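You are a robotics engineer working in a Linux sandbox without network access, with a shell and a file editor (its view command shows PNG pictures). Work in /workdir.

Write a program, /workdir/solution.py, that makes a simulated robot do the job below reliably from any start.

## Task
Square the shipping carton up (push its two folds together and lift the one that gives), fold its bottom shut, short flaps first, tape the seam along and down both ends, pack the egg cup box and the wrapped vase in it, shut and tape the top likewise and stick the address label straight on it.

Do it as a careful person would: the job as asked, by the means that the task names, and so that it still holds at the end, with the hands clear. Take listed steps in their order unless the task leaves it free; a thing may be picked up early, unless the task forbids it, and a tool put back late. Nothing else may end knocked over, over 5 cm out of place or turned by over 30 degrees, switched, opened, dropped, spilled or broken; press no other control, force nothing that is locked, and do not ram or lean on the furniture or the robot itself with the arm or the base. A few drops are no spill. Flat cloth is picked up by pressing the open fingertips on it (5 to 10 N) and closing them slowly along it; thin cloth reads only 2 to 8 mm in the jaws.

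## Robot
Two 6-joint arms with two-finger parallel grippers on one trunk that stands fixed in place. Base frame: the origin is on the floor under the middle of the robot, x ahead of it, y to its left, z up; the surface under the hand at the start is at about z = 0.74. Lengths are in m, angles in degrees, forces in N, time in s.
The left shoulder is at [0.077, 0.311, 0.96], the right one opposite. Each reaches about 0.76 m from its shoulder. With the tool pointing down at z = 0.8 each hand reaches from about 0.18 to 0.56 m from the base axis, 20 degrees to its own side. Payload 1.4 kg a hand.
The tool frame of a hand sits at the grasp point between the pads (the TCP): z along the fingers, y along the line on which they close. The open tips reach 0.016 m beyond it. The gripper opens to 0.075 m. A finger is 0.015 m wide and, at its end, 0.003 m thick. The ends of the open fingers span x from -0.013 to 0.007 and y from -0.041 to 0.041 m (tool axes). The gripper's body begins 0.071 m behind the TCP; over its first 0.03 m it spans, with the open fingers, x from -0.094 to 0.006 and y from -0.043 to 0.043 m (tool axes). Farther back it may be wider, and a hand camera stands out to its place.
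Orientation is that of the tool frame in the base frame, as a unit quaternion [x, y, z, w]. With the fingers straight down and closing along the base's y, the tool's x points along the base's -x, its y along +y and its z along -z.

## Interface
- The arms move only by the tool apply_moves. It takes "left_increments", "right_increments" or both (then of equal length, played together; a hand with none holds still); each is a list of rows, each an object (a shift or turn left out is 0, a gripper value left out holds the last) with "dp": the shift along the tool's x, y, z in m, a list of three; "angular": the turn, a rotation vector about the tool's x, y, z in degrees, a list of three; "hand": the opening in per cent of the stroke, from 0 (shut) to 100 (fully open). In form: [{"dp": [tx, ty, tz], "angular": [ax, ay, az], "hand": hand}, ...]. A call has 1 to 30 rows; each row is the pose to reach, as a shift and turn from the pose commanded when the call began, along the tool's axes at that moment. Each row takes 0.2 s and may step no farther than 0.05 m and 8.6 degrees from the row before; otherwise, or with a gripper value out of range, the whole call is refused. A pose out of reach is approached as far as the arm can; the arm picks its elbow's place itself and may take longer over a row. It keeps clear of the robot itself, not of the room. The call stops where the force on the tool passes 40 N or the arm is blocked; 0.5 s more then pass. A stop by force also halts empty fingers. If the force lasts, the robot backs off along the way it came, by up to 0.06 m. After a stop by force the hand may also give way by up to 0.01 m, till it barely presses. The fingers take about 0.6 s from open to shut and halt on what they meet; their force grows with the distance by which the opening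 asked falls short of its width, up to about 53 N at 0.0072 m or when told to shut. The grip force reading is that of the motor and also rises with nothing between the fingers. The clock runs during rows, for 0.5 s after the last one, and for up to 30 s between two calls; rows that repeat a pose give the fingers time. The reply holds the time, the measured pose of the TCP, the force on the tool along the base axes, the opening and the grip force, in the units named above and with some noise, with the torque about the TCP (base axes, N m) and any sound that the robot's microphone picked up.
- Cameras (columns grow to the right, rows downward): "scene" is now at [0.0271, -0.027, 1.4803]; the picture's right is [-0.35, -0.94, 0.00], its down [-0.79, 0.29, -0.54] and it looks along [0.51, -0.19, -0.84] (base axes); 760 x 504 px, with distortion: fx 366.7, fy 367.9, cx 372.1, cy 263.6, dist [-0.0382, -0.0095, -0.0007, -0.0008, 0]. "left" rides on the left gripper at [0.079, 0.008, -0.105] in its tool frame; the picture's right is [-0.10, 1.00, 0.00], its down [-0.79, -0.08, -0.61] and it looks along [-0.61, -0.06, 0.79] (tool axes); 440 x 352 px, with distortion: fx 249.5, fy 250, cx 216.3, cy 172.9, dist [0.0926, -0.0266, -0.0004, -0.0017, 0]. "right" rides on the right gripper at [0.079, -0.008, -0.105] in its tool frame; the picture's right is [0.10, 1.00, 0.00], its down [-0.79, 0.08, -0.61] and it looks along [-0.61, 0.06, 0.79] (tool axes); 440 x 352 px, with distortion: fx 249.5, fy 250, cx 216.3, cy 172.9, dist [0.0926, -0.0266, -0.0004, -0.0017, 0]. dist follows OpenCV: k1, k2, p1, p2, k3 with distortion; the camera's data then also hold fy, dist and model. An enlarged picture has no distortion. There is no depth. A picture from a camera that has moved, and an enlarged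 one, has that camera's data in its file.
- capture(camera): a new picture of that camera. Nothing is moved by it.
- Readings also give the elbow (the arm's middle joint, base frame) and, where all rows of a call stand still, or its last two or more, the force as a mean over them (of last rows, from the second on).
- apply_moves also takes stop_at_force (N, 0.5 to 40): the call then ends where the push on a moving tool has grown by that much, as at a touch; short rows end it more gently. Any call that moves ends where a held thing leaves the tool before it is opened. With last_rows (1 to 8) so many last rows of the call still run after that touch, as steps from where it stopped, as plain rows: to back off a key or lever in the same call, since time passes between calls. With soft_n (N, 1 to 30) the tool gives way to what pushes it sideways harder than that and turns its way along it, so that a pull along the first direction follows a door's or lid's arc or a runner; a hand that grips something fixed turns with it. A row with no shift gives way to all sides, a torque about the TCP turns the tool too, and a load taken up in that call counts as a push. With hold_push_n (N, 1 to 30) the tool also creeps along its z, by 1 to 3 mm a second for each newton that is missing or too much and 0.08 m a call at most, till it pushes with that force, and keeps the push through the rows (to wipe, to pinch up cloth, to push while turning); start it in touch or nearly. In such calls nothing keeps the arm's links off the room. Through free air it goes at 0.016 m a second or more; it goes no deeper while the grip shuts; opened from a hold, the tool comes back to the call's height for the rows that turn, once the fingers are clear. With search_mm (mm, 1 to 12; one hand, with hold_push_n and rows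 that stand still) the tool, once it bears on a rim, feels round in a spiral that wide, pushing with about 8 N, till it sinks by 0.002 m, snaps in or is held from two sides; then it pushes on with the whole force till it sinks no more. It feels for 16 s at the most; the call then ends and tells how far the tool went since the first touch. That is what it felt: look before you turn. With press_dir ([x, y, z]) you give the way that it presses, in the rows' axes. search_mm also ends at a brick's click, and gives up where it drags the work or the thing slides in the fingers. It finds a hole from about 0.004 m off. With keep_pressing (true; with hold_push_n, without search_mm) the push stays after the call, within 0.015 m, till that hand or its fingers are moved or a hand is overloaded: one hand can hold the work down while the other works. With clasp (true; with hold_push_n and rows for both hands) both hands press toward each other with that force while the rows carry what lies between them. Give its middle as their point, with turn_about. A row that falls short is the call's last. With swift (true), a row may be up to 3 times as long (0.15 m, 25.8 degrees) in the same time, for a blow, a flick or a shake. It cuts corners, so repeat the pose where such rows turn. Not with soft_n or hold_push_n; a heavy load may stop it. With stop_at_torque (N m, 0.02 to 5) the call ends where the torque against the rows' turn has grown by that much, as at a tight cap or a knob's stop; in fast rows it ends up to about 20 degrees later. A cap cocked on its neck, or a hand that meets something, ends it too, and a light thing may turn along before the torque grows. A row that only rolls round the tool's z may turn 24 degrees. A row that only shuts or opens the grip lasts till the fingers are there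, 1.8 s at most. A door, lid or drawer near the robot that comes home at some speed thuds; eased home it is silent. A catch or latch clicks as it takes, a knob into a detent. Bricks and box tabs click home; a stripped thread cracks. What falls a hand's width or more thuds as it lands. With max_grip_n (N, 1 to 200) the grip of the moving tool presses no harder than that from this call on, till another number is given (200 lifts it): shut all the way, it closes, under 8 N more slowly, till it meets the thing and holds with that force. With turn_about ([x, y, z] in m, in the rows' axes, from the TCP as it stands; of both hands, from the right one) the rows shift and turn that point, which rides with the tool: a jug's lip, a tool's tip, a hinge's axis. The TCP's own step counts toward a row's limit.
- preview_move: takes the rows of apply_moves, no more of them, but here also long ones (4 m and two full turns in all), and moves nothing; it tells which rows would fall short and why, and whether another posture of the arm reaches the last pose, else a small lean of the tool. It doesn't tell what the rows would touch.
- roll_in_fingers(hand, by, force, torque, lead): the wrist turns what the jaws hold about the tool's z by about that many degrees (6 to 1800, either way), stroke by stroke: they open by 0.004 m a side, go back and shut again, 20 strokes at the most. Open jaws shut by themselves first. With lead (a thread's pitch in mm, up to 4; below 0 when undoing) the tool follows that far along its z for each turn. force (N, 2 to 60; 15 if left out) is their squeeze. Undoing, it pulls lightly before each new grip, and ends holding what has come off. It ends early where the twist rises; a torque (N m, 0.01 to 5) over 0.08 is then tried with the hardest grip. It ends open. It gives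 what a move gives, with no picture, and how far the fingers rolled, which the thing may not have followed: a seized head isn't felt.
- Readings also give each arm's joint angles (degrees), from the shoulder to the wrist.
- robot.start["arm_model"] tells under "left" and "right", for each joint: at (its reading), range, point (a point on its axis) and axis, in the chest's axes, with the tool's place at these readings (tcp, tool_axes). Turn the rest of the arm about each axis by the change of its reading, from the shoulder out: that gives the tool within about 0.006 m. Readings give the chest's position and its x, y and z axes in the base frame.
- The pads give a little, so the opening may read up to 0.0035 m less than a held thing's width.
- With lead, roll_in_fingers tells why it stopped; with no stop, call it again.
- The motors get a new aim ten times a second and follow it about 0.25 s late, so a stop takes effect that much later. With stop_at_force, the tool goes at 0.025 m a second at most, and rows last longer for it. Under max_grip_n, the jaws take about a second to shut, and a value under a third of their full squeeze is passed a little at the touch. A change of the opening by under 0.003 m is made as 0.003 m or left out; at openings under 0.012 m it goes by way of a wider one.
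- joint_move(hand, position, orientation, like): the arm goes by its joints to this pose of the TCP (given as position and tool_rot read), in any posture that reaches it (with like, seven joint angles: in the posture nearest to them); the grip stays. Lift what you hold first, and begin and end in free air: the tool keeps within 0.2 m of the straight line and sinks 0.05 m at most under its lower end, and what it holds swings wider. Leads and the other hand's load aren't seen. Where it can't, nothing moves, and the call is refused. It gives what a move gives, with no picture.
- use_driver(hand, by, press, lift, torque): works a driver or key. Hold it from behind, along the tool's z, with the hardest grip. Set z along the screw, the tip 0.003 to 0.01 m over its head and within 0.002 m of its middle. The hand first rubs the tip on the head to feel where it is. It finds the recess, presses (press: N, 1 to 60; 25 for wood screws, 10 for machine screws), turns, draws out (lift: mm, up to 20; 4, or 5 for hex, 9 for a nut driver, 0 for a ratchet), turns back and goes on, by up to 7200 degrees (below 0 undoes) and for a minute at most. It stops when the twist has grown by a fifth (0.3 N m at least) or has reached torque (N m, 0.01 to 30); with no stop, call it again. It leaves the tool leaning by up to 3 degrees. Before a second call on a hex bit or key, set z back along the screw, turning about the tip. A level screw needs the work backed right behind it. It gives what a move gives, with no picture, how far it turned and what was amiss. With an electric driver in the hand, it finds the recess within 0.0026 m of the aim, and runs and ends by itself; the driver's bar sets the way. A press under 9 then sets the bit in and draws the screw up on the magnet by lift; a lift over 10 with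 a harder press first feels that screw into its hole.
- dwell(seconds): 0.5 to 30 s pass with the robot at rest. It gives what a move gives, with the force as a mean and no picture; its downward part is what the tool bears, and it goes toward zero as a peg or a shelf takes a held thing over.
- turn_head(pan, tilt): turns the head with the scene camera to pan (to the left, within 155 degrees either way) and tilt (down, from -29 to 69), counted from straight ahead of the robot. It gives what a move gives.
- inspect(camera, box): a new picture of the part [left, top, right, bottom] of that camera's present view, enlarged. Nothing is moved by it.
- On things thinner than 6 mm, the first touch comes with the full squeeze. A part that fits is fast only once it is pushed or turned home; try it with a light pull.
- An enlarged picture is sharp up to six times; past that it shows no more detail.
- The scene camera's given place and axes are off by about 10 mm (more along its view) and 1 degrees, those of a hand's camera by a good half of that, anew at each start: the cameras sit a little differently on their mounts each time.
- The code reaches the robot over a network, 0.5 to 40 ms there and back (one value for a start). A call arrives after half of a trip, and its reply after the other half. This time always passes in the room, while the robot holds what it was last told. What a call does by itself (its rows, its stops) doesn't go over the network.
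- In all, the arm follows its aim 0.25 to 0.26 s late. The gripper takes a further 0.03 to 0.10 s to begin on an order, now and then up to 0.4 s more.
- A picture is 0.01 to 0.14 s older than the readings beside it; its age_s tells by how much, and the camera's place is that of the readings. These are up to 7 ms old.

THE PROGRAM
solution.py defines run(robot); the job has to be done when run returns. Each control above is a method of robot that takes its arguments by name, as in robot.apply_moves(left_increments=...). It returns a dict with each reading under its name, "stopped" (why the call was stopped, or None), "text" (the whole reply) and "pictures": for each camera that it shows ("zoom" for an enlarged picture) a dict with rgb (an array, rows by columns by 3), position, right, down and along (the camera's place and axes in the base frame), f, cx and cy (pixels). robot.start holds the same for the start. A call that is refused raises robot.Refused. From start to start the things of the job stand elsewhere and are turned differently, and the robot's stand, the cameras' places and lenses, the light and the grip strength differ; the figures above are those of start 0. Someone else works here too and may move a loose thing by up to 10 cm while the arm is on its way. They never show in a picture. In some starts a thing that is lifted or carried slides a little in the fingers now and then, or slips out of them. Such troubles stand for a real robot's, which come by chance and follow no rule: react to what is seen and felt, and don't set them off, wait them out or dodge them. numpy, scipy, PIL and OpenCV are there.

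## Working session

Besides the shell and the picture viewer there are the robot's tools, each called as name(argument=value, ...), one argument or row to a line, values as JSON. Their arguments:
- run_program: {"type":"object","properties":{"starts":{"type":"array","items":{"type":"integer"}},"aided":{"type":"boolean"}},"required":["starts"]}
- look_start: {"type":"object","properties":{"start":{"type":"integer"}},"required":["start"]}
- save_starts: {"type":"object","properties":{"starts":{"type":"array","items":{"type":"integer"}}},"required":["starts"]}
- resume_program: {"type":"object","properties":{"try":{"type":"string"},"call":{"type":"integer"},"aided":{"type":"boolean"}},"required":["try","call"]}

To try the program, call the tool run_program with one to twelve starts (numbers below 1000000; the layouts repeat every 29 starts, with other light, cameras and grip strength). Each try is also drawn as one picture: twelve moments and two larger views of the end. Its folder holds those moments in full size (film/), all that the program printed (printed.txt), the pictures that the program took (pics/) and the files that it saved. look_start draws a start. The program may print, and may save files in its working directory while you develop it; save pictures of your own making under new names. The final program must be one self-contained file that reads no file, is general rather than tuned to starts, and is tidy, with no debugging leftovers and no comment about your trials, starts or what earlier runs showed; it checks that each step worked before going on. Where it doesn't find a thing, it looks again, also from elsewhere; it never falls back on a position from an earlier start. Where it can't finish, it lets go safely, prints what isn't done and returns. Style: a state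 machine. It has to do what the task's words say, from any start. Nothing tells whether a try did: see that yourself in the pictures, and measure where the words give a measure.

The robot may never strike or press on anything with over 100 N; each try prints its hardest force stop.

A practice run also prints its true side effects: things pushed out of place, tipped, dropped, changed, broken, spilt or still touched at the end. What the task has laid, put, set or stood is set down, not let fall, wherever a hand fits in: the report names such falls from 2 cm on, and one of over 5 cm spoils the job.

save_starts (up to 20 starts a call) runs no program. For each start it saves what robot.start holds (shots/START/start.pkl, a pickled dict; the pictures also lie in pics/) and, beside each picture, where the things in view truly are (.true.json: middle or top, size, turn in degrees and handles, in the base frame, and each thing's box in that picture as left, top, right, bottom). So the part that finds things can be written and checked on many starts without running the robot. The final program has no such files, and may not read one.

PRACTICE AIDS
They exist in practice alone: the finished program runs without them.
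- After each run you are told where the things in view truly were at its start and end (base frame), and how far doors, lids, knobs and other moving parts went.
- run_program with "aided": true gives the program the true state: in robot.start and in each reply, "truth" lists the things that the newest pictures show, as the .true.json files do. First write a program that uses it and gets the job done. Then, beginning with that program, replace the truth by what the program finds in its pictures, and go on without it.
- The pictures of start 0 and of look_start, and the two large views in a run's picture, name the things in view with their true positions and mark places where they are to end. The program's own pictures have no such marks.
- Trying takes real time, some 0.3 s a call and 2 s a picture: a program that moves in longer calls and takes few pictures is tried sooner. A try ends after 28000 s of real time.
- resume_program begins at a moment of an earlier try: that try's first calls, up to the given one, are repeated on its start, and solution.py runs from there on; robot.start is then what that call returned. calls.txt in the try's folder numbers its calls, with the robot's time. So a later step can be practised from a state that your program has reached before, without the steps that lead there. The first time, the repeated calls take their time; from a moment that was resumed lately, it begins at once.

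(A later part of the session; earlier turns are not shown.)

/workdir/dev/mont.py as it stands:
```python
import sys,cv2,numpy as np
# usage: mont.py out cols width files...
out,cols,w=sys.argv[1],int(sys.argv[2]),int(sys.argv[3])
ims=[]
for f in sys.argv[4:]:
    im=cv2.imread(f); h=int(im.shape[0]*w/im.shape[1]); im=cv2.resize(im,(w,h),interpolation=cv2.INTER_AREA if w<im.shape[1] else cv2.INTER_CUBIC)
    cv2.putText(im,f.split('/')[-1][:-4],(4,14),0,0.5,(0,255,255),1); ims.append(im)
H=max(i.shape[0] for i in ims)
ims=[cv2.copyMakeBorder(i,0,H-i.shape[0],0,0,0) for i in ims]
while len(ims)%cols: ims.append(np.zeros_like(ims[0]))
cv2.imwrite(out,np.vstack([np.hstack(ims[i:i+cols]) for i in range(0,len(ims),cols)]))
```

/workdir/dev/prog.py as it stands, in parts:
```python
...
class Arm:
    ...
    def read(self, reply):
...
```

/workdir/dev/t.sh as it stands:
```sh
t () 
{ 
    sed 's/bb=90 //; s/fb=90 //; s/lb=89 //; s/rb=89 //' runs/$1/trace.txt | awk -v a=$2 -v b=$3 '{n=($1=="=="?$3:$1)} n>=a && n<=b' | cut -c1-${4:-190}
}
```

```bash
cd /workdir; ls runs/129_start23 | head -50; . dev/t.sh; cat runs/129_start23/trace.txt | cut -c1-170 | head -90; cat dev/drag.py
```

```text
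calls.txt
film
film.png
log.state
pics
printed.txt
solution.py
texts.txt
trace.txt
1 survey:2239 | l [0.206,0.559,0.999] d[-4,-1,-1] r2 F[1,1,1] w75.0 | r [0.205,-0.559,1.003] d[-5,1,3] r1 F[1,-1,1] w75.0
4 find_flat ([0.46, 0.25], -93) angle 2 err [8.0, -14.0] 1.4 lw=2 front [0.448, 0.164, 0.742] -94/0
6 calibrate:1237 | l [0.251,0.093,0.987] d[-2,-2,-3] r1 F[-2,2,-2] w0.0
8 calibrate:1237 | l [0.363,0.261,0.987] d[-3,1,-3] r1 F[-1,0,-1] w0.0
10 calibrate:1241 | l [0.327,0.359,1.003] d[-3,-1,3] r1 F[2,0,1] w0.0
11 calibrate:1237 | r [0.261,0.012,0.988] d[-3,-3,-2] r0 F[-2,-3,-1] w0.0
13 calibrate:1237 | r [0.411,-0.118,0.99] d[-4,-2,0] r2 F[-4,-2,0] w0.0
15 calibrate:1241 | r [0.33,-0.361,1.001] d[0,-1,1] r0 F[2,-1,1] w0.0
16 calibrate:1244 | l [0.449,0.132,0.962] d[-1,2,-8] r8 F[0,0,0] w0.0 | r [0.45,-0.113,0.962] d[0,-3,-8] r8 F[0,1,0] w0.0
19 calibrate:1244 | l [0.346,0.143,0.838] d[-14,3,-22] r20 F[-1,0,1] w0.0 | r [0.332,-0.077,0.849] d[-8,-7,-21] r17 F[-1,-1,1] w0.0
22 calibrate:1244 | l [0.57,0.14,0.861] d[0,0,1] r1 F[0,1,1] w0.0 | r [0.557,-0.06,0.871] d[-3,0,1] r1 F[-2,1,1] w0.0
25 calibrate:1244 | l [0.413,0.479,0.847] d[-7,-1,-13] r10 F[0,1,-2] w0.0 | r [0.52,-0.302,0.946] d[0,-2,-4] r5 F[1,-1,0] w0.0
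29 calibrate:1252 | l [0.335,0.361,1.003] d[5,1,3] r2 F[0,0,-1] w0.0 | r [0.333,-0.36,1.003] d[3,0,3] r2 F[0,0,0] w0.0
30 survey:2242 | l [0.21,0.559,0.996] d[0,-1,-4] r1 F[-1,-2,-2] w0.0 | r [0.209,-0.558,0.997] d[-1,2,-3] r1 F[-1,0,-1] w0.0
32 find_flat ([0.448, 0.265], -93) angle 2 err [-5.0, 1.0] 1.2 lw=2 front [0.448, 0.164, 0.742] -94/0
35 measure_gun ([0.689, -0.257], -82) err [-7.0, 5.0] -0.0
35 find_gun ([0.689, -0.257], -82) err [-7.0, 5.0] -0.0
37 measure_label ([0.495, -0.212], 6) err [-3.0, 0.0] 0.3
37 find_label ([0.495, -0.212], 6) err [-3.0, 0.0] 0.3
== REACH_GUN 37
38 look_at_gun:2349 | r [0.209,-0.558,0.997] d[-1,2,-3] r1 F[-1,1,-1] w0.0
40 measure_gun ([0.689, -0.257], -82) err [-7.0, 5.0] -0.1
40 find_gun ([0.689, -0.257], -82) err [-7.0, 5.0] -0.1
41 look_at_gun:2354 | r [0.33,-0.359,1.0] d[0,1,0] r0 F[1,0,1] w0.0
42 drag_gun:1769 | r [0.675,-0.295,0.869] d[-5,1,-5] r2 F[-3,0,0] w0.0
43 measure_gun ([0.699, -0.253], -84) err [1.0, 9.0] -1.6
44 drag_gun:1771 | r [0.704,-0.295,0.819] d[-3,-1,0] r1 F[-3,1,0] w0.0
45 drag_gun:1773 | r [0.717,-0.295,0.794] d[-2,-2,0] r1 F[-5,0,4] w0.0
46 drag_gun:1775 | r [0.669,-0.298,0.795] d[3,-1,1] r1 F[3,0,3] w0.0
47 drag_gun:1777 | r [0.634,-0.299,0.871] d[2,1,-3] r0 F[2,-1,0] w0.0
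48 drag_gun:1778 | r [0.331,-0.359,1.003] d[1,1,3] r1 F[0,0,1] w0.0
== REACH_GUN 48
49 look_at_gun:2349 | r [0.208,-0.56,0.997] d[-2,0,-3] r1 F[-1,1,-1] w0.0
51 measure_gun ([0.647, -0.256], -83) err [-7.0, 4.0] -0.3
51 find_gun ([0.647, -0.256], -83) err [-7.0, 4.0] -0.3
52 look_at_gun:2354 | r [0.329,-0.36,1.001] d[-1,0,1] r0 F[1,0,1] w0.0
53 drag_gun:1769 | r [0.632,-0.293,0.869] d[-6,2,-5] r2 F[-3,0,0] w0.0
54 measure_gun ([0.656, -0.251], -85) err [1.0, 8.0] -1.8
55 drag_gun:1771 | r [0.661,-0.293,0.817] d[-5,-1,-2] r1 F[-3,0,0] w0.0
56 drag_gun:1772 | r [0.657,-0.292,0.835] d[2,1,4] r1 F[-3,0,1] w0.0
57 drag_gun:1772 | r [0.658,-0.292,0.835] d[3,1,3] r1 F[-2,0,0] w0.0
58 drag_gun:1772 | r [0.657,-0.293,0.833] d[2,1,2] r1 F[-1,0,0] w0.0
59 drag_gun:1773 | r [0.678,-0.292,0.794] d[0,-1,0] r0 F[-4,0,4] w0.0
60 drag_gun:1775 | r [0.655,-0.294,0.796] d[9,0,2] r2 F[4,0,3] w0.0
61 drag_gun:1777 | r [0.614,-0.295,0.871] d[3,2,-3] r1 F[3,0,-1] w0.0
62 drag_gun:1778 | r [0.33,-0.36,1.003] d[0,0,3] r1 F[2,0,1] w0.0
== REACH_GUN 62
63 look_at_gun:2349 | r [0.208,-0.559,0.998] d[-2,1,-2] r1 F[-1,0,0] w0.0
65 measure_gun ([0.635, -0.254], -86) err [-6.0, 5.0] 0.3
65 find_gun ([0.635, -0.254], -86) err [-6.0, 5.0] 0.3
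66 look_at_gun:2354 | r [0.329,-0.361,1.002] d[-1,-1,2] r1 F[1,-1,1] w0.0
== TAKE_GUN 66
67 lift_gun:1836 | r [0.606,-0.352,0.829] d[-5,0,-2] r1 F[-3,1,0] w75.0
68 measure_gun ([0.642, -0.248], -87) err [-1.0, 10.0] -1.4
69 lift_gun:1838 | r [0.637,-0.348,0.763] d[-4,1,0] r1 F[-4,2,1] w75.0
70 lift_gun:1839 | r [0.666,-0.349,0.799] d[1,0,3] r1 F[-4,0,0] w75.0
71 lift_gun:1839 | r [0.667,-0.349,0.799] d[3,-1,3] r0 F[-4,0,1] w75.0
72 lift_gun:1839 | r [0.662,-0.348,0.792] d[-2,0,-4] r1 F[-2,0,0] w75.0
73 lift_gun:1840 | r [0.644,-0.35,0.749] d[-1,-1,0] r0 F[-4,1,1] w75.0
74 lift_gun:1840 | r [0.659,-0.349,0.75] d[2,-1,2] r1 F[-4,2,1] w75.0
75 lift_gun:1840 | r [0.657,-0.348,0.749] d[1,0,1] r0 F[-3,1,0] w75.0
76 lift_gun:1841 | r [0.665,-0.348,0.742] d[-1,-1,0] r0 F[-5,0,0] w75.0
77 lift_gun:1842 | r [0.671,-0.349,0.741] d[5,-2,0] r1 F[4,-1,5] w41.4
78 lift_gun:1844 | r [0.679,-0.349,0.765] d[4,-2,0] r1 F[5,-1,4] w35.1
79 lift_gun:1851 | r [0.671,-0.354,0.827] d[7,-5,-9] r2 F[6,0,-6] w21.9
80 lift_gun:1857 | r [0.621,-0.352,0.905] d[1,0,-10] r1 F[3,-2,-4] w21.9
81 lift_gun:1858 | r [0.459,-0.269,1.145] d[-1,1,-5] r2 F[2,0,-4] w21.9
82 gun_in_hand False [  0.113  -0.008 -20.743]true out 0.103 deep -0.008 swing -23
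83 gun_in_hand False [  0.114  -0.008 -20.896]true out 0.102 deep -0.008 swing -24
84 lay_gun:1887 | r [0.599,-0.367,0.906] d[-3,1,-4] r1 F[-3,2,-4] w21.9
85 lay_gun:1888 | r [0.601,-0.368,0.911] d[-1,0,2] r1 F[-3,1,-4] w21.9
86 lay_gun:1889 | r [0.63,-0.363,0.874] d[-2,2,30] r5 F[-5,-2,3] w21.9
87 lay_gun:1890 | r [0.636,-0.362,0.868] d[4,3,23] r4 F[-2,-2,5] w21.9
88 lay_gun:1890 | r [0.64,-0.36,0.866] d[8,5,21] r4 F[0,-1,8] w22.2
89 lay_gun:1890 | r [0.641,-0.361,0.863] d[9,5,19] r3 F[1,0,10] w21.9
90 lay_gun:1891 | r [0.648,-0.361,0.851] d[16,5,30] r5 F[2,0,12] w22.5
91 lay_gun:1894 | r [0.648,-0.363,0.853] d[16,2,38] r5 F[2,-1,6] w22.2
92 lay_gun:1895 | r [0.645,-0.368,0.839] d[13,-3,24] r4 F[1,0,4] w26.4
93 lay_gun:1896 | r [0.677,-0.369,0.794] d[9,-6,29] r3 F[-3,-1,5] w29.7
94 leave_handle:1823 | r [0.673,-0.364,0.776] d[1,-1,7] r1 F[-4,1,0] w74.7
95 leave_handle:1825 | r [0.564,-0.376,0.985] d[3,1,-1] r0 F[2,-1,0] w74.7
96 leave_handle:1827 | r [0.329,-0.357,1.003] d[-1,3,3] r1 F[0,-1,1] w74.7
== REACH_GUN 96
97 look_at_gun:2349 | r [0.209,-0.557,0.996] d[-1,3,-4] r1 F[-1,1,-2] w74.7
99 measure_gun False None
100 measure_gun False None
103 measure_gun False None
104 measure_gun False None
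107 measure_gun False None
108 measure_gun False None
job.step()
def show(name): t=T['red tape gun']; print(name,px.n,t['centre'][:2],t['yaw'])
def until(*names):
    while job.state.name not in names:
        if job.tries()>=9: raise RuntimeError('stuck '+job.state.name)
        name=job.state.name; print('==',name,px.n,file=tr); job.step(); show(name)
try:
    job.state=State.REACH_GUN; until('SET_GUN'); print(np.round(job.held.values,3))
    job.put_gun_down()
    for _ in range(2):
        job.look_at_gun()
        try: nudge_gun(rig,eyes,job.gun,X,35); show('turn')
        except Trouble as e: print(e); rig.ease(); rig.withdraw()
    job.visits.clear(); job.state=State.REACH_GUN; until('SET_GUN'); print(np.round(job.held.values,3))
    job.put_gun_down(homeward=True)
    job.state=State.TIDY; until('DONE')
finally: px.turn_head(pan=150,tilt=-20); px.capture(camera='scene')
```

```bash
cd /workdir; ls runs/129_start23/pics | head -40; ls runs/129_start23/film; head -c 1500 runs/129_start23/printed.txt; grep -n "gun" dev/src/45_things.py dev/src/48_eyes.py | head -40
```

```text
000_left.json
000_left.png
000_right.json
000_right.png
000_scene.json
000_scene.png
004_zoom.json
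004_zoom.png
005_zoom.json
005_zoom.png
006_zoom.json
006_zoom.png
008_zoom.json
008_zoom.png
011_zoom.json
011_zoom.png
015_zoom.json
015_zoom.png
017_zoom.json
017_zoom.png
021_zoom.json
021_zoom.png
022_zoom.json
022_zoom.png
025_zoom.json
025_zoom.png
026_zoom.json
026_zoom.png
028_zoom.json
028_zoom.png
029_zoom.json
029_zoom.png
031_zoom.json
031_zoom.png
032_zoom.json
032_zoom.png
038_zoom.json
038_zoom.png
039_zoom.json
039_zoom.png
00_0s.png
01_21s.png
02_41s.png
03_61s.png
04_78s.png
05_93s.png
06_105s.png
07_123s.png
08_149s.png
09_175s.png
10_205s.png
11_228s.png
REACH_GUN 48 [0.667, -0.294] 97.0
REACH_GUN 62 [0.653, -0.293] 94.0
REACH_GUN 66 [0.653, -0.293] 94.0
TAKE_GUN 96 [0.691, -0.303] 93.0
Trouble while trying to get the tape gun within reach: the tape gun is not to be seen.
REACH_GUN 116 [0.691, -0.303] 93.0
Trouble while trying to get the tape gun within reach: the tape gun is not to be seen.
REACH_GUN 136 [0.691, -0.303] 93.0
Trouble while trying to get the tape gun within reach: the tape gun is not to be seen.
REACH_GUN 157 [0.691, -0.303] 93.0
Trouble while trying to get the tape gun within reach: the tape gun is not to be seen.
REACH_GUN 178 [0.691, -0.303] 93.0
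Trouble while trying to get the tape gun within reach: the tape gun is not to be seen.
REACH_GUN 198 [0.691, -0.303] 93.0
Trouble while trying to get the tape gun within reach: the tape gun is not to be seen.
REACH_GUN 217 [0.691, -0.303] 93.0
Traceback (most recent call last):
  File "/workdir/dev/exp.py", line 80, in run
    try: exec(open('/workdir/dev/'+CFG['script']).read(),env)
         ~~~~^^^^^^^^^^^^^^^^^^^^^^^^^^^^^^^^^^^^^^^^^^^^^^^^
  File "<string>", line 8, in <module>
  File "<string>", line 5, in until
RuntimeError: stuck REACH_GUN

dev/src/45_things.py:139:    """The tape gun lying on its side; its point is under the roll and its handle runs along ex."""
dev/src/45_things.py:159:    """The tape gun in the tool's axes: how far out its roll is, how deep it sits, how it has swung."""
dev/src/48_eyes.py:142:    # The wares, the label and the tape gun
dev/src/48_eyes.py:246:    def measure_gun(self, guess, picture=None):
dev/src/48_eyes.py:252:    def find_gun(self):
dev/src/48_eyes.py:257:                          key=lambda gun: (score * picture.outline(gun.shape())).sum())
dev/src/48_eyes.py:259:        return self.search("tape gun", guesses, self.measure_gun)
dev/src/48_eyes.py:261:    def gun_in_hand(self, arm, guess):
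dev/src/48_eyes.py:262:        """How the hand holds the tape gun, or None if it is not seen there."""
```

```bash
cd /workdir; cat dev/src/45_things.py; cat dev/src/48_eyes.py
```

```text
# ------------------------------------------------------------------------ the things of the job

LONG, SHORT, HEIGHT, FLAP, CARD = 0.2, 0.14, 0.106, 0.07, 0.0037


def cuboid(centre, axes, size, chamfer=0.0):
    signs = np.array(list(itertools.product((-1, 1), repeat=3)))
    halves = np.asarray(size) / 2 - chamfer * (1 - np.eye(3))
    return centre + np.vstack([signs * half for half in halves]) @ axes.T


class Placed:
    """Something on the table: a point of it, its yaw and its level axes ex and ey."""

    def __init__(self, x, y, yaw):
        self.point, self.yaw = np.array([x, y, TABLE]), yaw
        self.ex, self.ey = heading(yaw), heading(yaw + 90)

    def at(self, along=0.0, across=0.0, up=0.0):
        return self.point + along * self.ex + across * self.ey + up * Z

    def toward(self, other, part):
        """The place this part of the way to another one."""
        point = self.point + part * (other.point - self.point)
        return Placed(*point[:2], self.yaw + part * wrap(other.yaw - self.yaw))

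    def near(self, other, shift, turn):
        return norm(other.point - self.point) < shift and abs(wrap(other.yaw - self.yaw)) < turn


class Tube(Placed):
    """The carton lying on its front wall, flat or opened by `angle`.

    Its point is the middle of the fold that stays on the table; ex runs over the front wall to
    the other fold and the bottom flaps lie toward -ey.
    """

    def __init__(self, x, y, yaw, angle=2):
        super().__init__(x, y, yaw)
        self.angle = angle
        self.centre = self.at((LONG + SHORT * cos(angle)) / 2)

    def shape(self):
        side = cos(self.angle) * self.ex + sin(self.angle) * Z
        fold, walls, flaps = self.at(up=CARD), [], []
        for way, length in ((self.ex, LONG), (side, SHORT), (-self.ex, LONG), (-side, SHORT)):
            outer = fold + CARD * np.cross(self.ey, way)
            for part, more, half in ((walls, 0.002, HEIGHT / 2), (flaps, -0.002, HEIGHT / 2 + FLAP)):
                part += [outer + along * way + across * self.ey
                         for along in (-more, length + more) for across in (-half, half)]
            fold = fold + length * way
        return [walls, flaps]


class Box(Placed):
    """The standing carton, with its long walls along ex and its front wall toward -ey.

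    `high` is the height of the upper hinges.  The upper flaps (short at -ex and +ex, long at -ey
    and +ey) are folded in by `flaps`, and the short walls are out of square by `skew`.
    """

    ON_FLAPS, ON_BOTTOM = 0.179, 0.110

    def __init__(self, x, y, yaw, high, skew=0.0, flaps=(0, 0, 0, 0)):
        super().__init__(x, y, yaw)
        self.high, self.skew, self.flaps = high, skew, tuple(flaps)

    def changed(self, place=None, flaps=None):
        place = place or self
        return Box(*place.point[:2], place.yaw, self.high, self.skew, flaps or self.flaps)

    def shape(self):
        along, across = (LONG / 2 + 0.002) * self.ex, (SHORT / 2 + 0.002) * heading(self.yaw + 90 + self.skew)
        parts = [[self.at(up=up) + a * along + b * across
                  for up in (0, self.high) for a in (-1, 1) for b in (-1, 1)]]
        hinges = ((-along, across), (along, across), (-across, along), (across, along))
        for (out, half), angle in zip(hinges, self.flaps):
            way = cos(angle) * Z - sin(angle) * unit(out)
            parts.append([self.at(up=self.high) + out + end * 0.97 * half + r * way
                          for end in (-1, 1) for r in (0, FLAP)])
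        return parts


Ware = collections.namedtuple("Ware", "name colour size chamfer")
EGG_BOX = Ware("egg cup box", PINK, (0.1, 0.054, 0.046), 0.0)
VASE = Ware("wrapped vase", MINT, (0.125, 0.046, 0.044), 0.007)


class Item(Placed):
    """One of the wares, lying with its length along ex."""

    def __init__(self, ware, x, y, yaw, floor=0.0):
        super().__init__(x, y, yaw)
        self.ware, self.centre = ware, self.at(up=floor + ware.size[2] / 2)

    def shape(self):
        return [cuboid(self.centre, rot(Z, self.yaw), self.ware.size, self.ware.chamfer)]


class Label(Placed):
    """The address label, its red band toward ex; it bends in three strips."""

    LENGTH, WIDTH, STRIP, ON_FEEDER = 0.114, 0.076, 0.038, 0.075

    def __init__(self, x, y, yaw, high=ON_FEEDER):
        super().__init__(x, y, yaw)
        self.centre = self.at(up=high)

    def shape(self):
        return [cuboid(self.centre, rot(Z, self.yaw), (self.LENGTH, self.WIDTH, 0))]

    def feeder_corners(self):
        return cuboid(self.at(0.026), rot(Z, self.yaw), (0.118, 0.12, 0))


class HeldLabel:
    """The label between the fingers of a hand that is rolled by `roll`.

    It lies `aside` of them, reaches `deep` into them, is turned by `twist` and droops at each crease.
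    """

    DEEP = 0.014

    def __init__(self, roll, aside=0.0, deep=DEEP, twist=0.0, droop=0.0):
        self.roll, self.values, self.face = roll, (aside, deep, twist, droop), np.sign(roll) * Y
        self.twist = rot(self.face, twist)
        self.edge = TIP + self.twist @ (aside * X - deep * Z)
        self.crease = self.edge + Label.STRIP * self.twist[:, 2]

    def shape(self, arm):
        angles = self.values[3] * np.arange(3)[:, None]
        strips = Label.STRIP * (cos(angles) * self.twist[:, 2] - sin(angles) * self.face)
        ends, half = self.edge + np.cumsum([TCP, *strips], axis=0), Label.WIDTH / 2 * self.twist[:, 0]
        return [[arm.at(end + side * half) for end in ends[first:first + 2] for side in (-1, 1)]
                for first in range(3)]


class Gun(Placed):
    """The tape gun lying on its side; its point is under the roll and its handle runs along ex."""

    RADIUS, MIDDLE, TOP = 0.055, 0.029, 0.054
    WEIGHT, ROLLER = (0.017, 0.009), np.array([-0.106, 0.061, 0])
    HUB = np.array([0.038 * heading(a) + 0.025 * Z for a in range(0, 360, 20)])
    HANDLE = cuboid(np.array([0.129, 0.026, 0]), np.eye(3), (0.118, 0.02, 0.032), 0.002)

    @classmethod
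    def red_parts(cls, origin, axes):
        return [origin + part @ axes.T for part in (cls.HUB, cls.HANDLE)]

    def __init__(self, x, y, yaw):
        super().__init__(x, y, yaw)
        self.centre = self.at(0.035, 0.009)

    def shape(self):
        return self.red_parts(self.at(up=self.MIDDLE), rot(Z, self.yaw))


class HeldGun:
    """The tape gun in the tool's axes: how far out its roll is, how deep it sits, how it has swung."""

    OUT = 0.095

    def __init__(self, out=OUT, deep=-0.009, swing=0.0):
        self.values, self.swing = (out, deep, swing), rot(Y, swing)
        self.origin, self.axes = deep * Z + self.swing @ (out, -0.024, 0), self.swing @ np.diag([-1, 1, -1])
        self.roller = self.origin + self.axes @ Gun.ROLLER

    def shape(self, arm):
        return Gun.red_parts(arm.at(self.origin), arm.axes @ self.axes)


# ------------------------------------------------------------------------------ finding things

class Eyes:
    """Takes pictures and finds the things of the job in them."""

    TILT = 57
    PANS = (0, 20, -20)

    def __init__(self, rig):
        self.rig, self.pan, self.backdrop = rig, None, None
        self.lenses = {name: (shot["f"], shot["cx"], shot["cy"], *shot["rgb"].shape[1::-1])
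                       for name, shot in rig.robot.start["pictures"].items()}
        self.mounts, self.grey = {name: np.zeros(6) for name in self.lenses}, None

    def picture(self, arm=None, box=None):
        """A picture from the head or from a hand, whose camera changes its exposure all the time."""
        camera = arm.name if arm else "scene"
        box = box or [0, 0, *self.lenses[camera][3:]]
        shot = self.rig.call("inspect", camera=camera, box=box)["pictures"]["zoom"]
        if self.grey is None:
            self.grey = table_grey(shot["rgb"])
        picture = Picture(shot, table_grey(shot["rgb"]) if arm else self.grey, arm)
        picture.place(self.mounts[camera])
        if not arm:
            picture.hide(link for arm in self.rig.arms for link in arm.links())
        return picture

    def overview(self, pan=0):
        if pan != self.pan:
            self.rig.call("turn_head", pan=pan, tilt=self.TILT)
        picture = self.picture()
        self.pan, self.head = pan, picture.given
        return picture

    def look(self, point, size):
        """An enlarged picture from the head, `size` wide at the point."""
        f, cx, cy, width, height = self.lenses["scene"]
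        x, y, z = (point - self.head[0]) @ self.head[1]
        half = min(size * f / z / width, 1) * np.array([width, height]) / 2
        middle = np.clip([cx + f * x / z, cy + f * y / z], half, [width, height] - half)
        return self.picture(box=[int(value) for value in (*(middle - half), *(middle + half))])

    def search(self, name, guesses, measure):
        """Try the guesses that an overview gives, turning the head if none of them holds."""
        for pan in self.PANS:
            for guess in itertools.islice(guesses(self.overview(pan)), 3):
                found = measure(guess)
                if found:
                    if pan:
                        self.overview()
                    return found
        self.overview()
        raise Trouble(f"the {name} is not to be seen")

    @staticmethod
    def patches(picture, mask, high, length, width):
        """The patches on the table that are of about this size, the likeliest first."""
        def misfit(blob):
            return abs(np.log(max(blob.length, 1e-3) / length)) + abs(np.log(max(blob.width, 1e-3) / width))

        return sorted((blob for blob in picture.blobs(mask, TABLE + high)
                       if 0.1 < blob.centre[0] < 1 and abs(blob.centre[1]) < 0.8 and misfit(blob) < 1),
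                      key=misfit)

    # The carton

    def card(self, picture):
        score = picture.coloured(BROWN)
        if self.backdrop and not picture.arm:
            score[picture.borrow(*self.backdrop)] = 0
        return score

    def note_backdrop(self, flat):
        """Remember what else is brown, so that it is not taken for the carton."""
        picture = self.overview()
        other = (picture.coloured(BROWN) > 0) > cv2.dilate(picture.outline(flat.shape()), disc(4))
        self.backdrop = picture.matrix, cv2.dilate(other.astype(np.uint8), disc(3))

    def measure_tube(self, guess, free=True):
        picture = self.look(guess.centre + 0.04 * Z, 0.7)
        score, fits = self.card(picture), []
        for angle in (guess.angle, 2, 45, 85) if free else (guess.angle,):
            fits.append(picture.fit(score, lambda *values: Tube(*values).shape(),
                                    (*guess.point[:2], guess.yaw, angle), (0.03, 0.03, 10, 15 if free else 0.1)))
        fit = max(fits, key=lambda fit: fit.fill - fit.spill - (not -10 < fit.values[3] < 130))
        if fit.fill < 0.9 or fit.spill > 0.15 or not -10 < fit.values[3] < 130:
            return None
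        tube = Tube(*fit.values)
        return tube if free else self.right_way_round(picture, tube)

    @staticmethod
    def right_way_round(picture, flat):
        """The slits between the flaps of a flat carton show which fold is which."""
        def slit(along):
            across = np.r_[np.linspace(-0.11, -0.065, 12), np.linspace(0.065, 0.11, 12)]
            values = picture.sample(picture.value, np.array(
                [[flat.at(along + step, side, 0.011) for side in across]
                 for step in np.linspace(-0.01, 0.01, 21)]))
            return np.mean(1 - values.min(0) / np.median(values, axis=0))

        if slit(SHORT) > slit(LONG):
            return flat
        return Tube(*flat.at(LONG + SHORT)[:2], wrap(flat.yaw + 180))

    def find_flat(self):
        def guesses(picture):
            for blob in self.patches(picture, self.card(picture) > 0, 0.007, 0.345, 0.25):
                yield Tube(*(blob.centre - 0.17 * heading(blob.yaw))[:2], blob.yaw)

        return self.search("flat carton", guesses, lambda guess: self.measure_tube(guess, free=False))

    def find_tube(self, guess):
        """The lying carton, however far it is open."""
        def guesses(picture):
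            for blob in self.patches(picture, self.card(picture) > 0, 0.05, 0.33, 0.3):
                yield Tube(*(guess.point + blob.centre - guess.centre)[:2], guess.yaw, guess.angle)

        return self.measure_tube(guess) or self.search("carton", guesses, self.measure_tube)

    def measure_box(self, guess):
        def box(x, y, yaw, skew, *flaps):
            return Box(x, y, yaw, guess.high, skew, flaps)

        picture = self.look(guess.at(up=0.11), 0.62)
        score = self.card(picture)
        if min(guess.flaps) > 65:
            score[(self.paper(picture, guess.point) > 0) & (picture.outline(guess.shape()) > 0)] = 0
        fit = picture.fit(score, lambda *values: box(*values, guess.skew, *guess.flaps).shape(),
                          (*guess.point[:2], guess.yaw), (0.03, 0.03, 15))
        fit = picture.fit(score, lambda *values: box(*values).shape(),
                          (*fit.values, guess.skew, *guess.flaps), (0.006, 0.006, 4, 3, 14, 14, 14, 14))
        return box(*fit.values) if fit.fill > 0.85 and fit.spill < 0.15 else None

    def find_box(self, guess):
        def guesses(picture):
            for blob in self.patches(picture, self.card(picture) > 0, guess.high / 2, 0.26, 0.22)[:1]:
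                for turn in (0, 45, -45):
                    yield Box(*blob.centre[:2], guess.yaw + turn, guess.high, guess.skew, guess.flaps)

        return self.measure_box(guess) or self.search("standing carton", guesses, self.measure_box)

    # The wares, the label and the tape gun

    @staticmethod
    def wrapping(picture, ware):
        """Where the ware's colour is; in a hand camera's glare, pink keeps a blush and mint turns white."""
        score = picture.coloured(ware.colour)
        if picture.arm:
            washed = ramp(picture.blush / 9 - 1) * (-0.5 if ware == VASE else 1)
            score = np.where(picture.glare, washed, score)
        if ware == VASE:
            score[picture.coloured(BROWN) > -0.5] = 0
        return score

    def item_guesses(self, picture, ware):
        mask = (self.wrapping(picture, ware) > 0) & (picture.coloured(ware.colour) > -1)
        mask = cv2.morphologyEx(mask.astype(np.uint8), cv2.MORPH_OPEN, disc(2))
        if ware == VASE:
            reach = 0.028 * picture.scale(picture.on_plane(np.array(picture.shape[::-1]) / 2, TABLE))
            band = (picture.coloured(BROWN) > -0.5) & (cv2.dilate(mask, disc(reach)) > 0)
            mask = cv2.morphologyEx(mask | band, cv2.MORPH_CLOSE, disc(2))
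        for blob in self.patches(picture, mask, 0.025, ware.size[0] + 0.01, ware.size[1] + 0.015):
            yield Item(ware, *blob.centre[:2], blob.yaw)

    def measure_item(self, guess, picture=None):
        ware = guess.ware
        picture = picture or self.look(guess.centre, 0.35)
        score = self.wrapping(picture, ware)
        fit = max((picture.fit(score, lambda *values: Item(ware, *values).shape(),
                               (*guess.point[:2], guess.yaw + turn), (0.015, 0.015, 20), prior=3)
                   for turn in (0, 60, -60)), key=lambda fit: fit.fill - fit.spill)
        return Item(ware, *fit.values) if fit.fill > 0.72 and fit.spill < 0.2 else None

    def find_item(self, ware):
        return self.search(ware.name, lambda picture: self.item_guesses(picture, ware), self.measure_item)

    def item_under(self, arm, guess):
        """The item as the camera of a hand above it sees it, or None."""
        picture = self.picture(arm)
        for guess in itertools.chain([guess], self.item_guesses(picture, guess.ware)):
            found = self.measure_item(guess, picture)
            if found:
                return found
        return None

    def look_in(self, box):
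        """A picture of the carton, and the mask of its mouth when it is open."""
        picture = self.look(box.at(up=0.08), 0.4)
        mouth = cuboid(box.at(up=Box.ON_BOTTOM + FLAP), rot(Z, box.yaw), (LONG, SHORT, 0))
        return picture, picture.outline([mouth]) > 0

    def stands_open(self, box):
        """Whether the head looks into the carton's shade, not onto a shut end."""
        picture, mouth = self.look_in(box)
        return np.median(picture.value[mouth]) < 0.78

    def shows_inside(self, ware, box):
        """Whether this ware is seen in the shade of the open carton."""
        picture, mouth = self.look_in(box)
        shaded = picture.coloured(ware.colour._replace(value=0.25)) > 0
        area = (mouth & shaded).sum() / picture.scale(box.at(up=0.05)) ** 2
        return area > 0.07 * ware.size[0] * ware.size[1]

    def tape_depth(self, box):
        """How far down the carton's near end the tape reaches."""
        depths, edge = np.arange(0.014, 0.062, 0.002), box.at(-LONG / 2 - 0.002, 0, box.high)
        picture = self.look(edge - 0.04 * Z, 0.3)
        left, middle, right = picture.sample(picture.saturation, np.array(
            [[[edge + (across + step) * box.ey - depth * Z for step in np.linspace(-0.01, 0.01, 9)]
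              for depth in depths] for across in (0.046, 0, -0.046)])).mean(2)
        return min(depths[middle - (left + right) / 2 < 0.1], default=depths[-1])

    @staticmethod
    def paper(picture, point):
        score = np.maximum(picture.white(), picture.coloured(RED))
        return cv2.morphologyEx(score, cv2.MORPH_CLOSE, disc(0.007 * picture.scale(point)))

    def measure_label(self, guess, picture=None):
        picture, high = picture or self.look(guess.centre, 0.3), guess.centre[2] - TABLE
        fit = picture.fit(self.paper(picture, guess.centre), lambda *values: Label(*values, high).shape(),
                          (*guess.point[:2], guess.yaw), (0.015, 0.015, 10), prior=3)
        if fit.fill < (0.7 if picture.arm else 0.88) or fit.spill > 0.2:
            return None
        label = Label(*fit.values, high)
        near, far = picture.sample(picture.coloured(RED), np.array(
            [[label.at(along, across, high) for across in np.linspace(-0.032, 0.032, 17)]
             for along in (-0.05, 0.05)])).mean(1)
        return label if far > near else Label(*label.point[:2], wrap(label.yaw + 180), high)

    def find_label(self):
        def guesses(picture):
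            mask = self.paper(picture, np.array([0.45, 0, TABLE])) > 0
            for blob in self.patches(picture, mask, Label.ON_FEEDER, Label.LENGTH, Label.WIDTH):
                yield Label(*blob.centre[:2], blob.yaw)

        return self.search("label", guesses, self.measure_label)

    def label_in_hand(self, arm, roll):
        """How the hand, rolled by `roll`, holds the label, or None if it is not seen there."""
        middle = arm.at(TIP + 0.04 * Z)
        picture = self.look(middle, 0.28)
        fit = picture.fit(self.paper(picture, middle), lambda *values: HeldLabel(roll, *values).shape(arm),
                          (0, HeldLabel.DEEP, 0, 10), (0.008, 0.005, 5, 10), prior=3)
        return HeldLabel(roll, *fit.values) if fit.fill > 0.6 and fit.spill < 0.4 else None

    def measure_gun(self, guess, picture=None):
        picture = picture or self.look(guess.at(0.05, 0, 0.04), 0.5)
        fit = picture.fit(picture.coloured(RED), lambda *values: Gun(*values).shape(),
                          (*guess.point[:2], guess.yaw), (0.015, 0.015, 8), prior=3)
        return Gun(*fit.values) if fit.fill > 0.8 and fit.spill < 0.25 else None

    def find_gun(self):
        def guesses(picture):
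            score = picture.coloured(RED)
            for hub in self.patches(picture, score > 0, Gun.MIDDLE + 0.025, 0.076, 0.076):
                yield max((Gun(*hub.centre[:2], yaw) for yaw in range(-180, 180, 6)),
                          key=lambda gun: (score * picture.outline(gun.shape())).sum())

        return self.search("tape gun", guesses, self.measure_gun)

    def gun_in_hand(self, arm, guess):
        """How the hand holds the tape gun, or None if it is not seen there."""
        picture = self.look(arm.at(guess.origin / 2), 0.45)
        fit = max((picture.fit(picture.coloured(VIVID_RED), lambda *values: HeldGun(*values).shape(arm),
                               np.add(guess.values, (0, 0, swing)), (0.015, 0.005, 6), prior=10)
                   for swing in (0, -8, 8)), key=lambda fit: fit.fill - fit.spill)
        return HeldGun(*fit.values) if fit.fill > 0.4 and fit.spill < 0.25 else None


class Calibration:
    """Works out how the cameras sit on their mounts and how far the arms are off their readings.

    It uses the rim of the flat carton as all three cameras see it, and the shut fingertips.
    """

    SPREADS = np.r_[0.01, 0.01, 0.015, 1, 1, 1, 0.03, 0.03, 5,
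                    np.tile([0.005, 0.005, 0.007, 0.6, 0.6, 0.6,
                             0.2, 0.3, 0.5, 3, 2, 2.5, 0.003, 0.003, 0.0015], 2)]
    # Points on the rim of the upper face (along, across, up), and the way out from each.
    RIM, OUT = np.array(
        [[(along, side * 0.123, 0.0074 + min(along, SHORT) * sin(2)), side * Y]
         for side in (-1, 1) for along in np.linspace(0.02, 0.32, 10)]
        + [[(0.17 + side * (0.172 if abs(across) < 0.05 else 0.168), across, 0.01 + side * 0.0025), side * X]
           for side in (-1, 1) for across in (-0.11, -0.09, -0.07, -0.03, 0, 0.03, 0.07, 0.09, 0.11)]
    ).transpose(1, 0, 2)

    def __init__(self, eyes, flat):
        self.eyes, self.guess, self.views, self.rims, self.tips = eyes, flat, [], [], []

    def add_carton(self, picture):
        card = self.eyes.card(picture)
        face = (card > 0) & (picture.outline(self.guess.shape()) > 0)
        if face.any():
            lit = ramp(10 * picture.value / np.median(picture.value[face]) - 7.5)
            self.views.append((picture, np.where(picture.hidden, 0, np.minimum(card, lit))))

    def add_tip(self, picture, arm):
        offset = finger_offset(picture, arm)
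        if offset is not None:
            self.tips.append((picture, arm, arm.reading, picture.project(arm.at(TIP)) + offset))

    def trace(self, picture, score, reach):
        """Which points of the rim show within this reach of their place, and at which pixels."""
        axes, steps = rot(Z, self.flat.yaw), np.arange(-reach, reach, 0.0005)
        lines = self.flat.point + (self.RIM[:, None] + steps[:, None] * self.OUT[:, None]) @ axes.T
        found = {}
        for index, profile in enumerate(picture.sample(score, lines)):
            edge = np.argmax(np.cumsum(profile))
            if (12 <= edge < len(steps) - 12 and profile[edge - 12:edge - 5].min() > 0.5
                    and profile[edge + 6:edge + 13].max() < -0.5):
                found[index] = picture.project(lines[index, edge:edge + 2].mean(0))
        return picture, list(found), np.reshape(list(found.values()), (-1, 2))

    def apply(self, steps):
        """Set these errors, and give how far the sightings are then off, in millimetres."""
        values, mounts = steps * self.SPREADS, self.eyes.mounts
        mounts["scene"] = values[:6]
        for arm, own in zip(self.eyes.rig.arms, values[9:].reshape(2, -1)):
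            mounts[arm.name] = own[:6]
            arm.calibrate(own[6:12], own[12:])
        for picture in {sighting[0] for sighting in self.views + self.tips}:
            picture.place(mounts[picture.arm.name if picture.arm else "scene"])
        self.flat = Tube(*(values[6:9] + (*self.guess.point[:2], self.guess.yaw)))
        misses = [[]]
        for picture, indices, pixels in self.rims:
            seen = picture.on_plane(pixels, TABLE + self.RIM[indices, 2:]) - self.flat.point
            misses.append(((seen @ rot(Z, self.flat.yaw) - self.RIM[indices]) * self.OUT[indices]).sum(1))
        for picture, arm, reading, pixel in self.tips:
            position, axes = arm.true_pose(reading)
            tip = position + axes @ TIP
            misses.append((picture.project(tip) - pixel) / picture.scale(tip))
        return 1000 * np.concatenate(misses)

    def solve(self):
        """Apply the errors that fit best; False, with none applied, if the sightings disagree."""
        def residuals(steps):
            misses = self.apply(steps)
            return np.r_[misses / (1 + (misses / 2) ** 2) ** 0.3, steps]

        steps = none = np.zeros(len(self.SPREADS))
        self.apply(steps)
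        for reach in (0.06, 0.02, 0.012):
            self.rims = [self.trace(picture, score, reach) for picture, score in self.views]
            steps = least_squares(residuals, steps, diff_step=1e-4, ftol=1e-4).x
            misses = np.abs(self.apply(steps))
        good = (sum(len(indices) > 12 for _, indices, _ in self.rims) >= 3 and len(self.tips) >= 4
                and np.percentile(misses, 80) < 3)
        if not good:
            self.apply(none)
        return good
```

```bash
cd /workdir; ls runs/129_start23/pics | tail -45 | tr '\n' ' '; python3 dev/mont.py tmp/c.png 3 600 runs/129_start23/film/0[3-8]*.png; sed -n 66,98p runs/129_start23/calls.txt | cut -c1-140
```

```text
200_zoom.png 208_zoom.json 208_zoom.png 209_zoom.json 209_zoom.png 210_zoom.json 210_zoom.png 211_zoom.json 211_zoom.png 213_zoom.json 213_zoom.png 214_zoom.json 214_zoom.png 216_zoom.json 216_zoom.png 217_zoom.json 217_zoom.png 218_zoom.json 218_zoom.png 219_zoom.json 219_zoom.png 222_zoom.json 222_zoom.png 229_zoom.json 229_zoom.png 230_zoom.json 230_zoom.png 231_zoom.json 231_zoom.png 233_zoom.json 233_zoom.png 234_zoom.json 234_zoom.png 237_zoom.json 237_zoom.png 238_zoom.json 238_zoom.png 239_zoom.json 239_zoom.png 240_zoom.json 240_zoom.png 242_zoom.json 242_zoom.png 249_scene.json 249_scene.png 66 93.4 s apply_moves
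67 97.4 s apply_moves
68 97.4 s inspect
69 98.8 s apply_moves
70 99.5 s apply_moves
71 100.4 s apply_moves
72 101.2 s apply_moves
73 102.2 s apply_moves
74 103.1 s apply_moves
75 103.8 s apply_moves
76 104.8 s apply_moves
77 106.7 s apply_moves
78 107.6 s apply_moves
79 109.4 s apply_moves
80 111.1 s apply_moves
81 116.8 s apply_moves
82 116.9 s inspect
83 117.1 s inspect
84 123.4 s apply_moves
85 124.1 s apply_moves
86 125.8 s apply_moves
87 126.7 s apply_moves
88 127.4 s apply_moves
89 128.1 s apply_moves
90 129.5 s apply_moves
91 130.4 s apply_moves
92 131.7 s apply_moves
93 134.4 s apply_moves
94 136.7 s apply_moves
95 139.9 s apply_moves
96 143.0 s apply_moves
97 145.6 s apply_moves
98 145.6 s inspect
```

View /workdir/tmp/c.png

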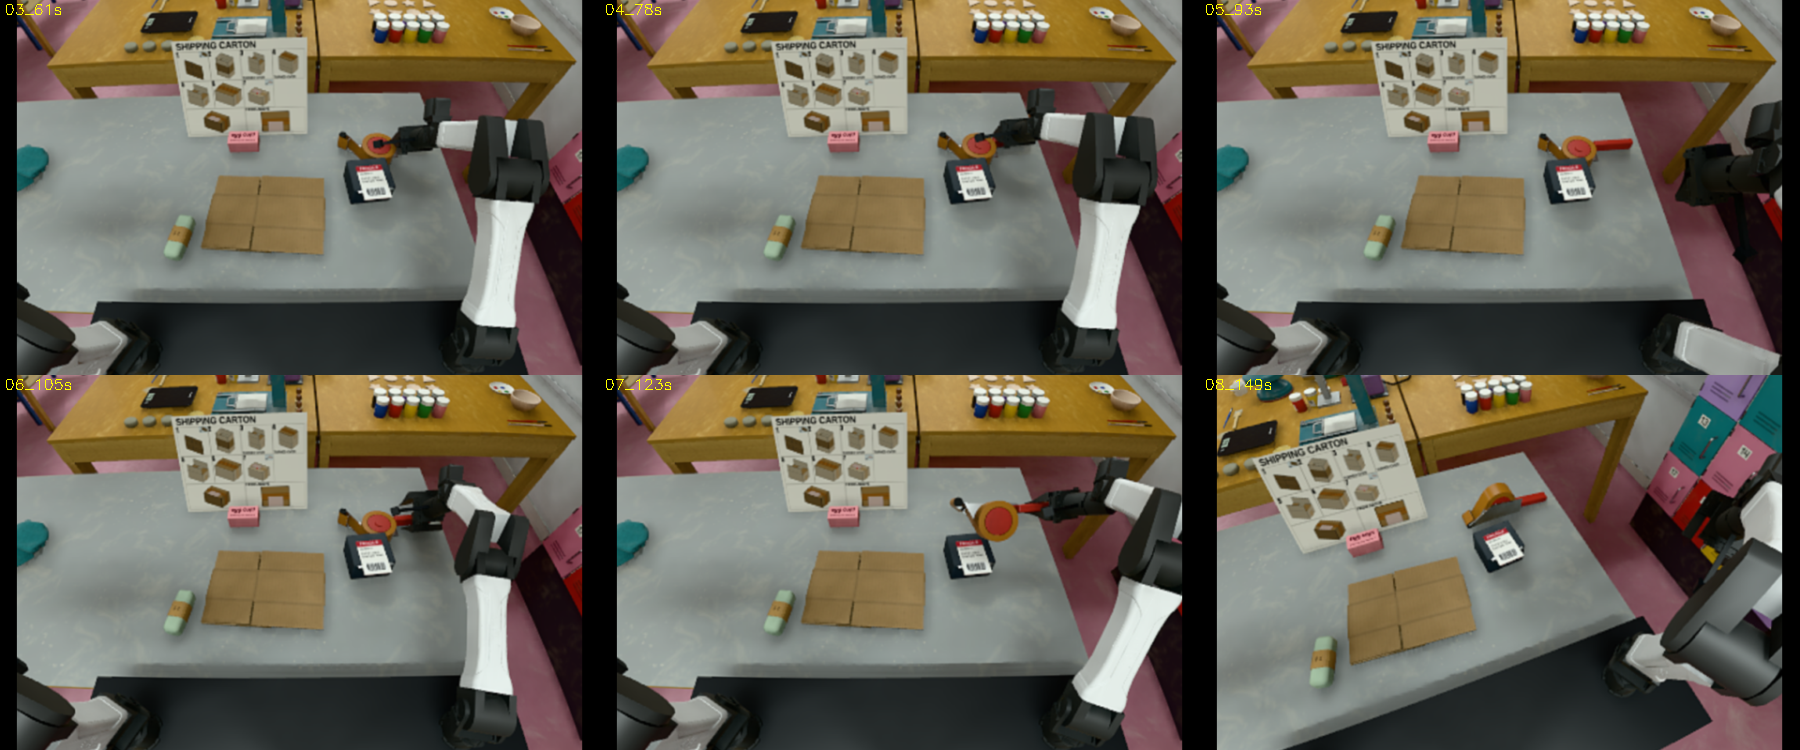

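```bash
cd /workdir; ls runs/129_start23/pics/*.png | sed 's/.*\///' | tr '\n' ' ' | cut -c1-900; python3 - <<'E'
import pickle,sys,re
t=open('/workdir/runs/129_start23/texts.txt').read() if True else ''
print(len(t))
E
sed -n 1,5p runs/129_start23/texts.txt | cut -c1-300
```

```text
000_left.png 000_right.png 000_scene.png 004_zoom.png 005_zoom.png 006_zoom.png 008_zoom.png 011_zoom.png 015_zoom.png 017_zoom.png 021_zoom.png 022_zoom.png 025_zoom.png 026_zoom.png 028_zoom.png 029_zoom.png 031_zoom.png 032_zoom.png 038_zoom.png 039_zoom.png 040_zoom.png 041_zoom.png 042_zoom.png 043_zoom.png 044_zoom.png 046_zoom.png 047_zoom.png 051_zoom.png 060_zoom.png 061_zoom.png 065_zoom.png 078_zoom.png 079_zoom.png 083_zoom.png 100_zoom.png 101_zoom.png 120_zoom.png 121_zoom.png 122_zoom.png 124_zoom.png 125_zoom.png 126_zoom.png 129_zoom.png 130_zoom.png 131_zoom.png 132_zoom.png 134_zoom.png 142_zoom.png 143_zoom.png 144_zoom.png 145_zoom.png 147_zoom.png 148_zoom.png 150_zoom.png 151_zoom.png 152_zoom.png 153_zoom.png 155_zoom.png 163_zoom.png 164_zoom.png 165_zoom.png 166_zoom.png 169_zoom.png 170_zoom.png 171_zoom.png 173_zoom.png 174_zoom.png 175_zoom.png 176_zoom.png 1
999
1 time_s: 5.2
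1 left_position: [0.2059, 0.5594, 0.9992]
1 left_tool_rot: [-0.479, 0.826, 0.16, 0.251]
1 left_ft_force: [0.8, 1.0, 0.7]
1 left_wrist_torque: [-0.04, -0.02, 0.04]
```

```bash
cd /workdir; P=runs/129_start23/pics; python3 dev/mont.py tmp/c.png 3 600 $P/079_zoom.png $P/083_zoom.png $P/100_zoom.png $P/120_zoom.png $P/121_zoom.png $P/122_zoom.png
```

```text
(no output)
```

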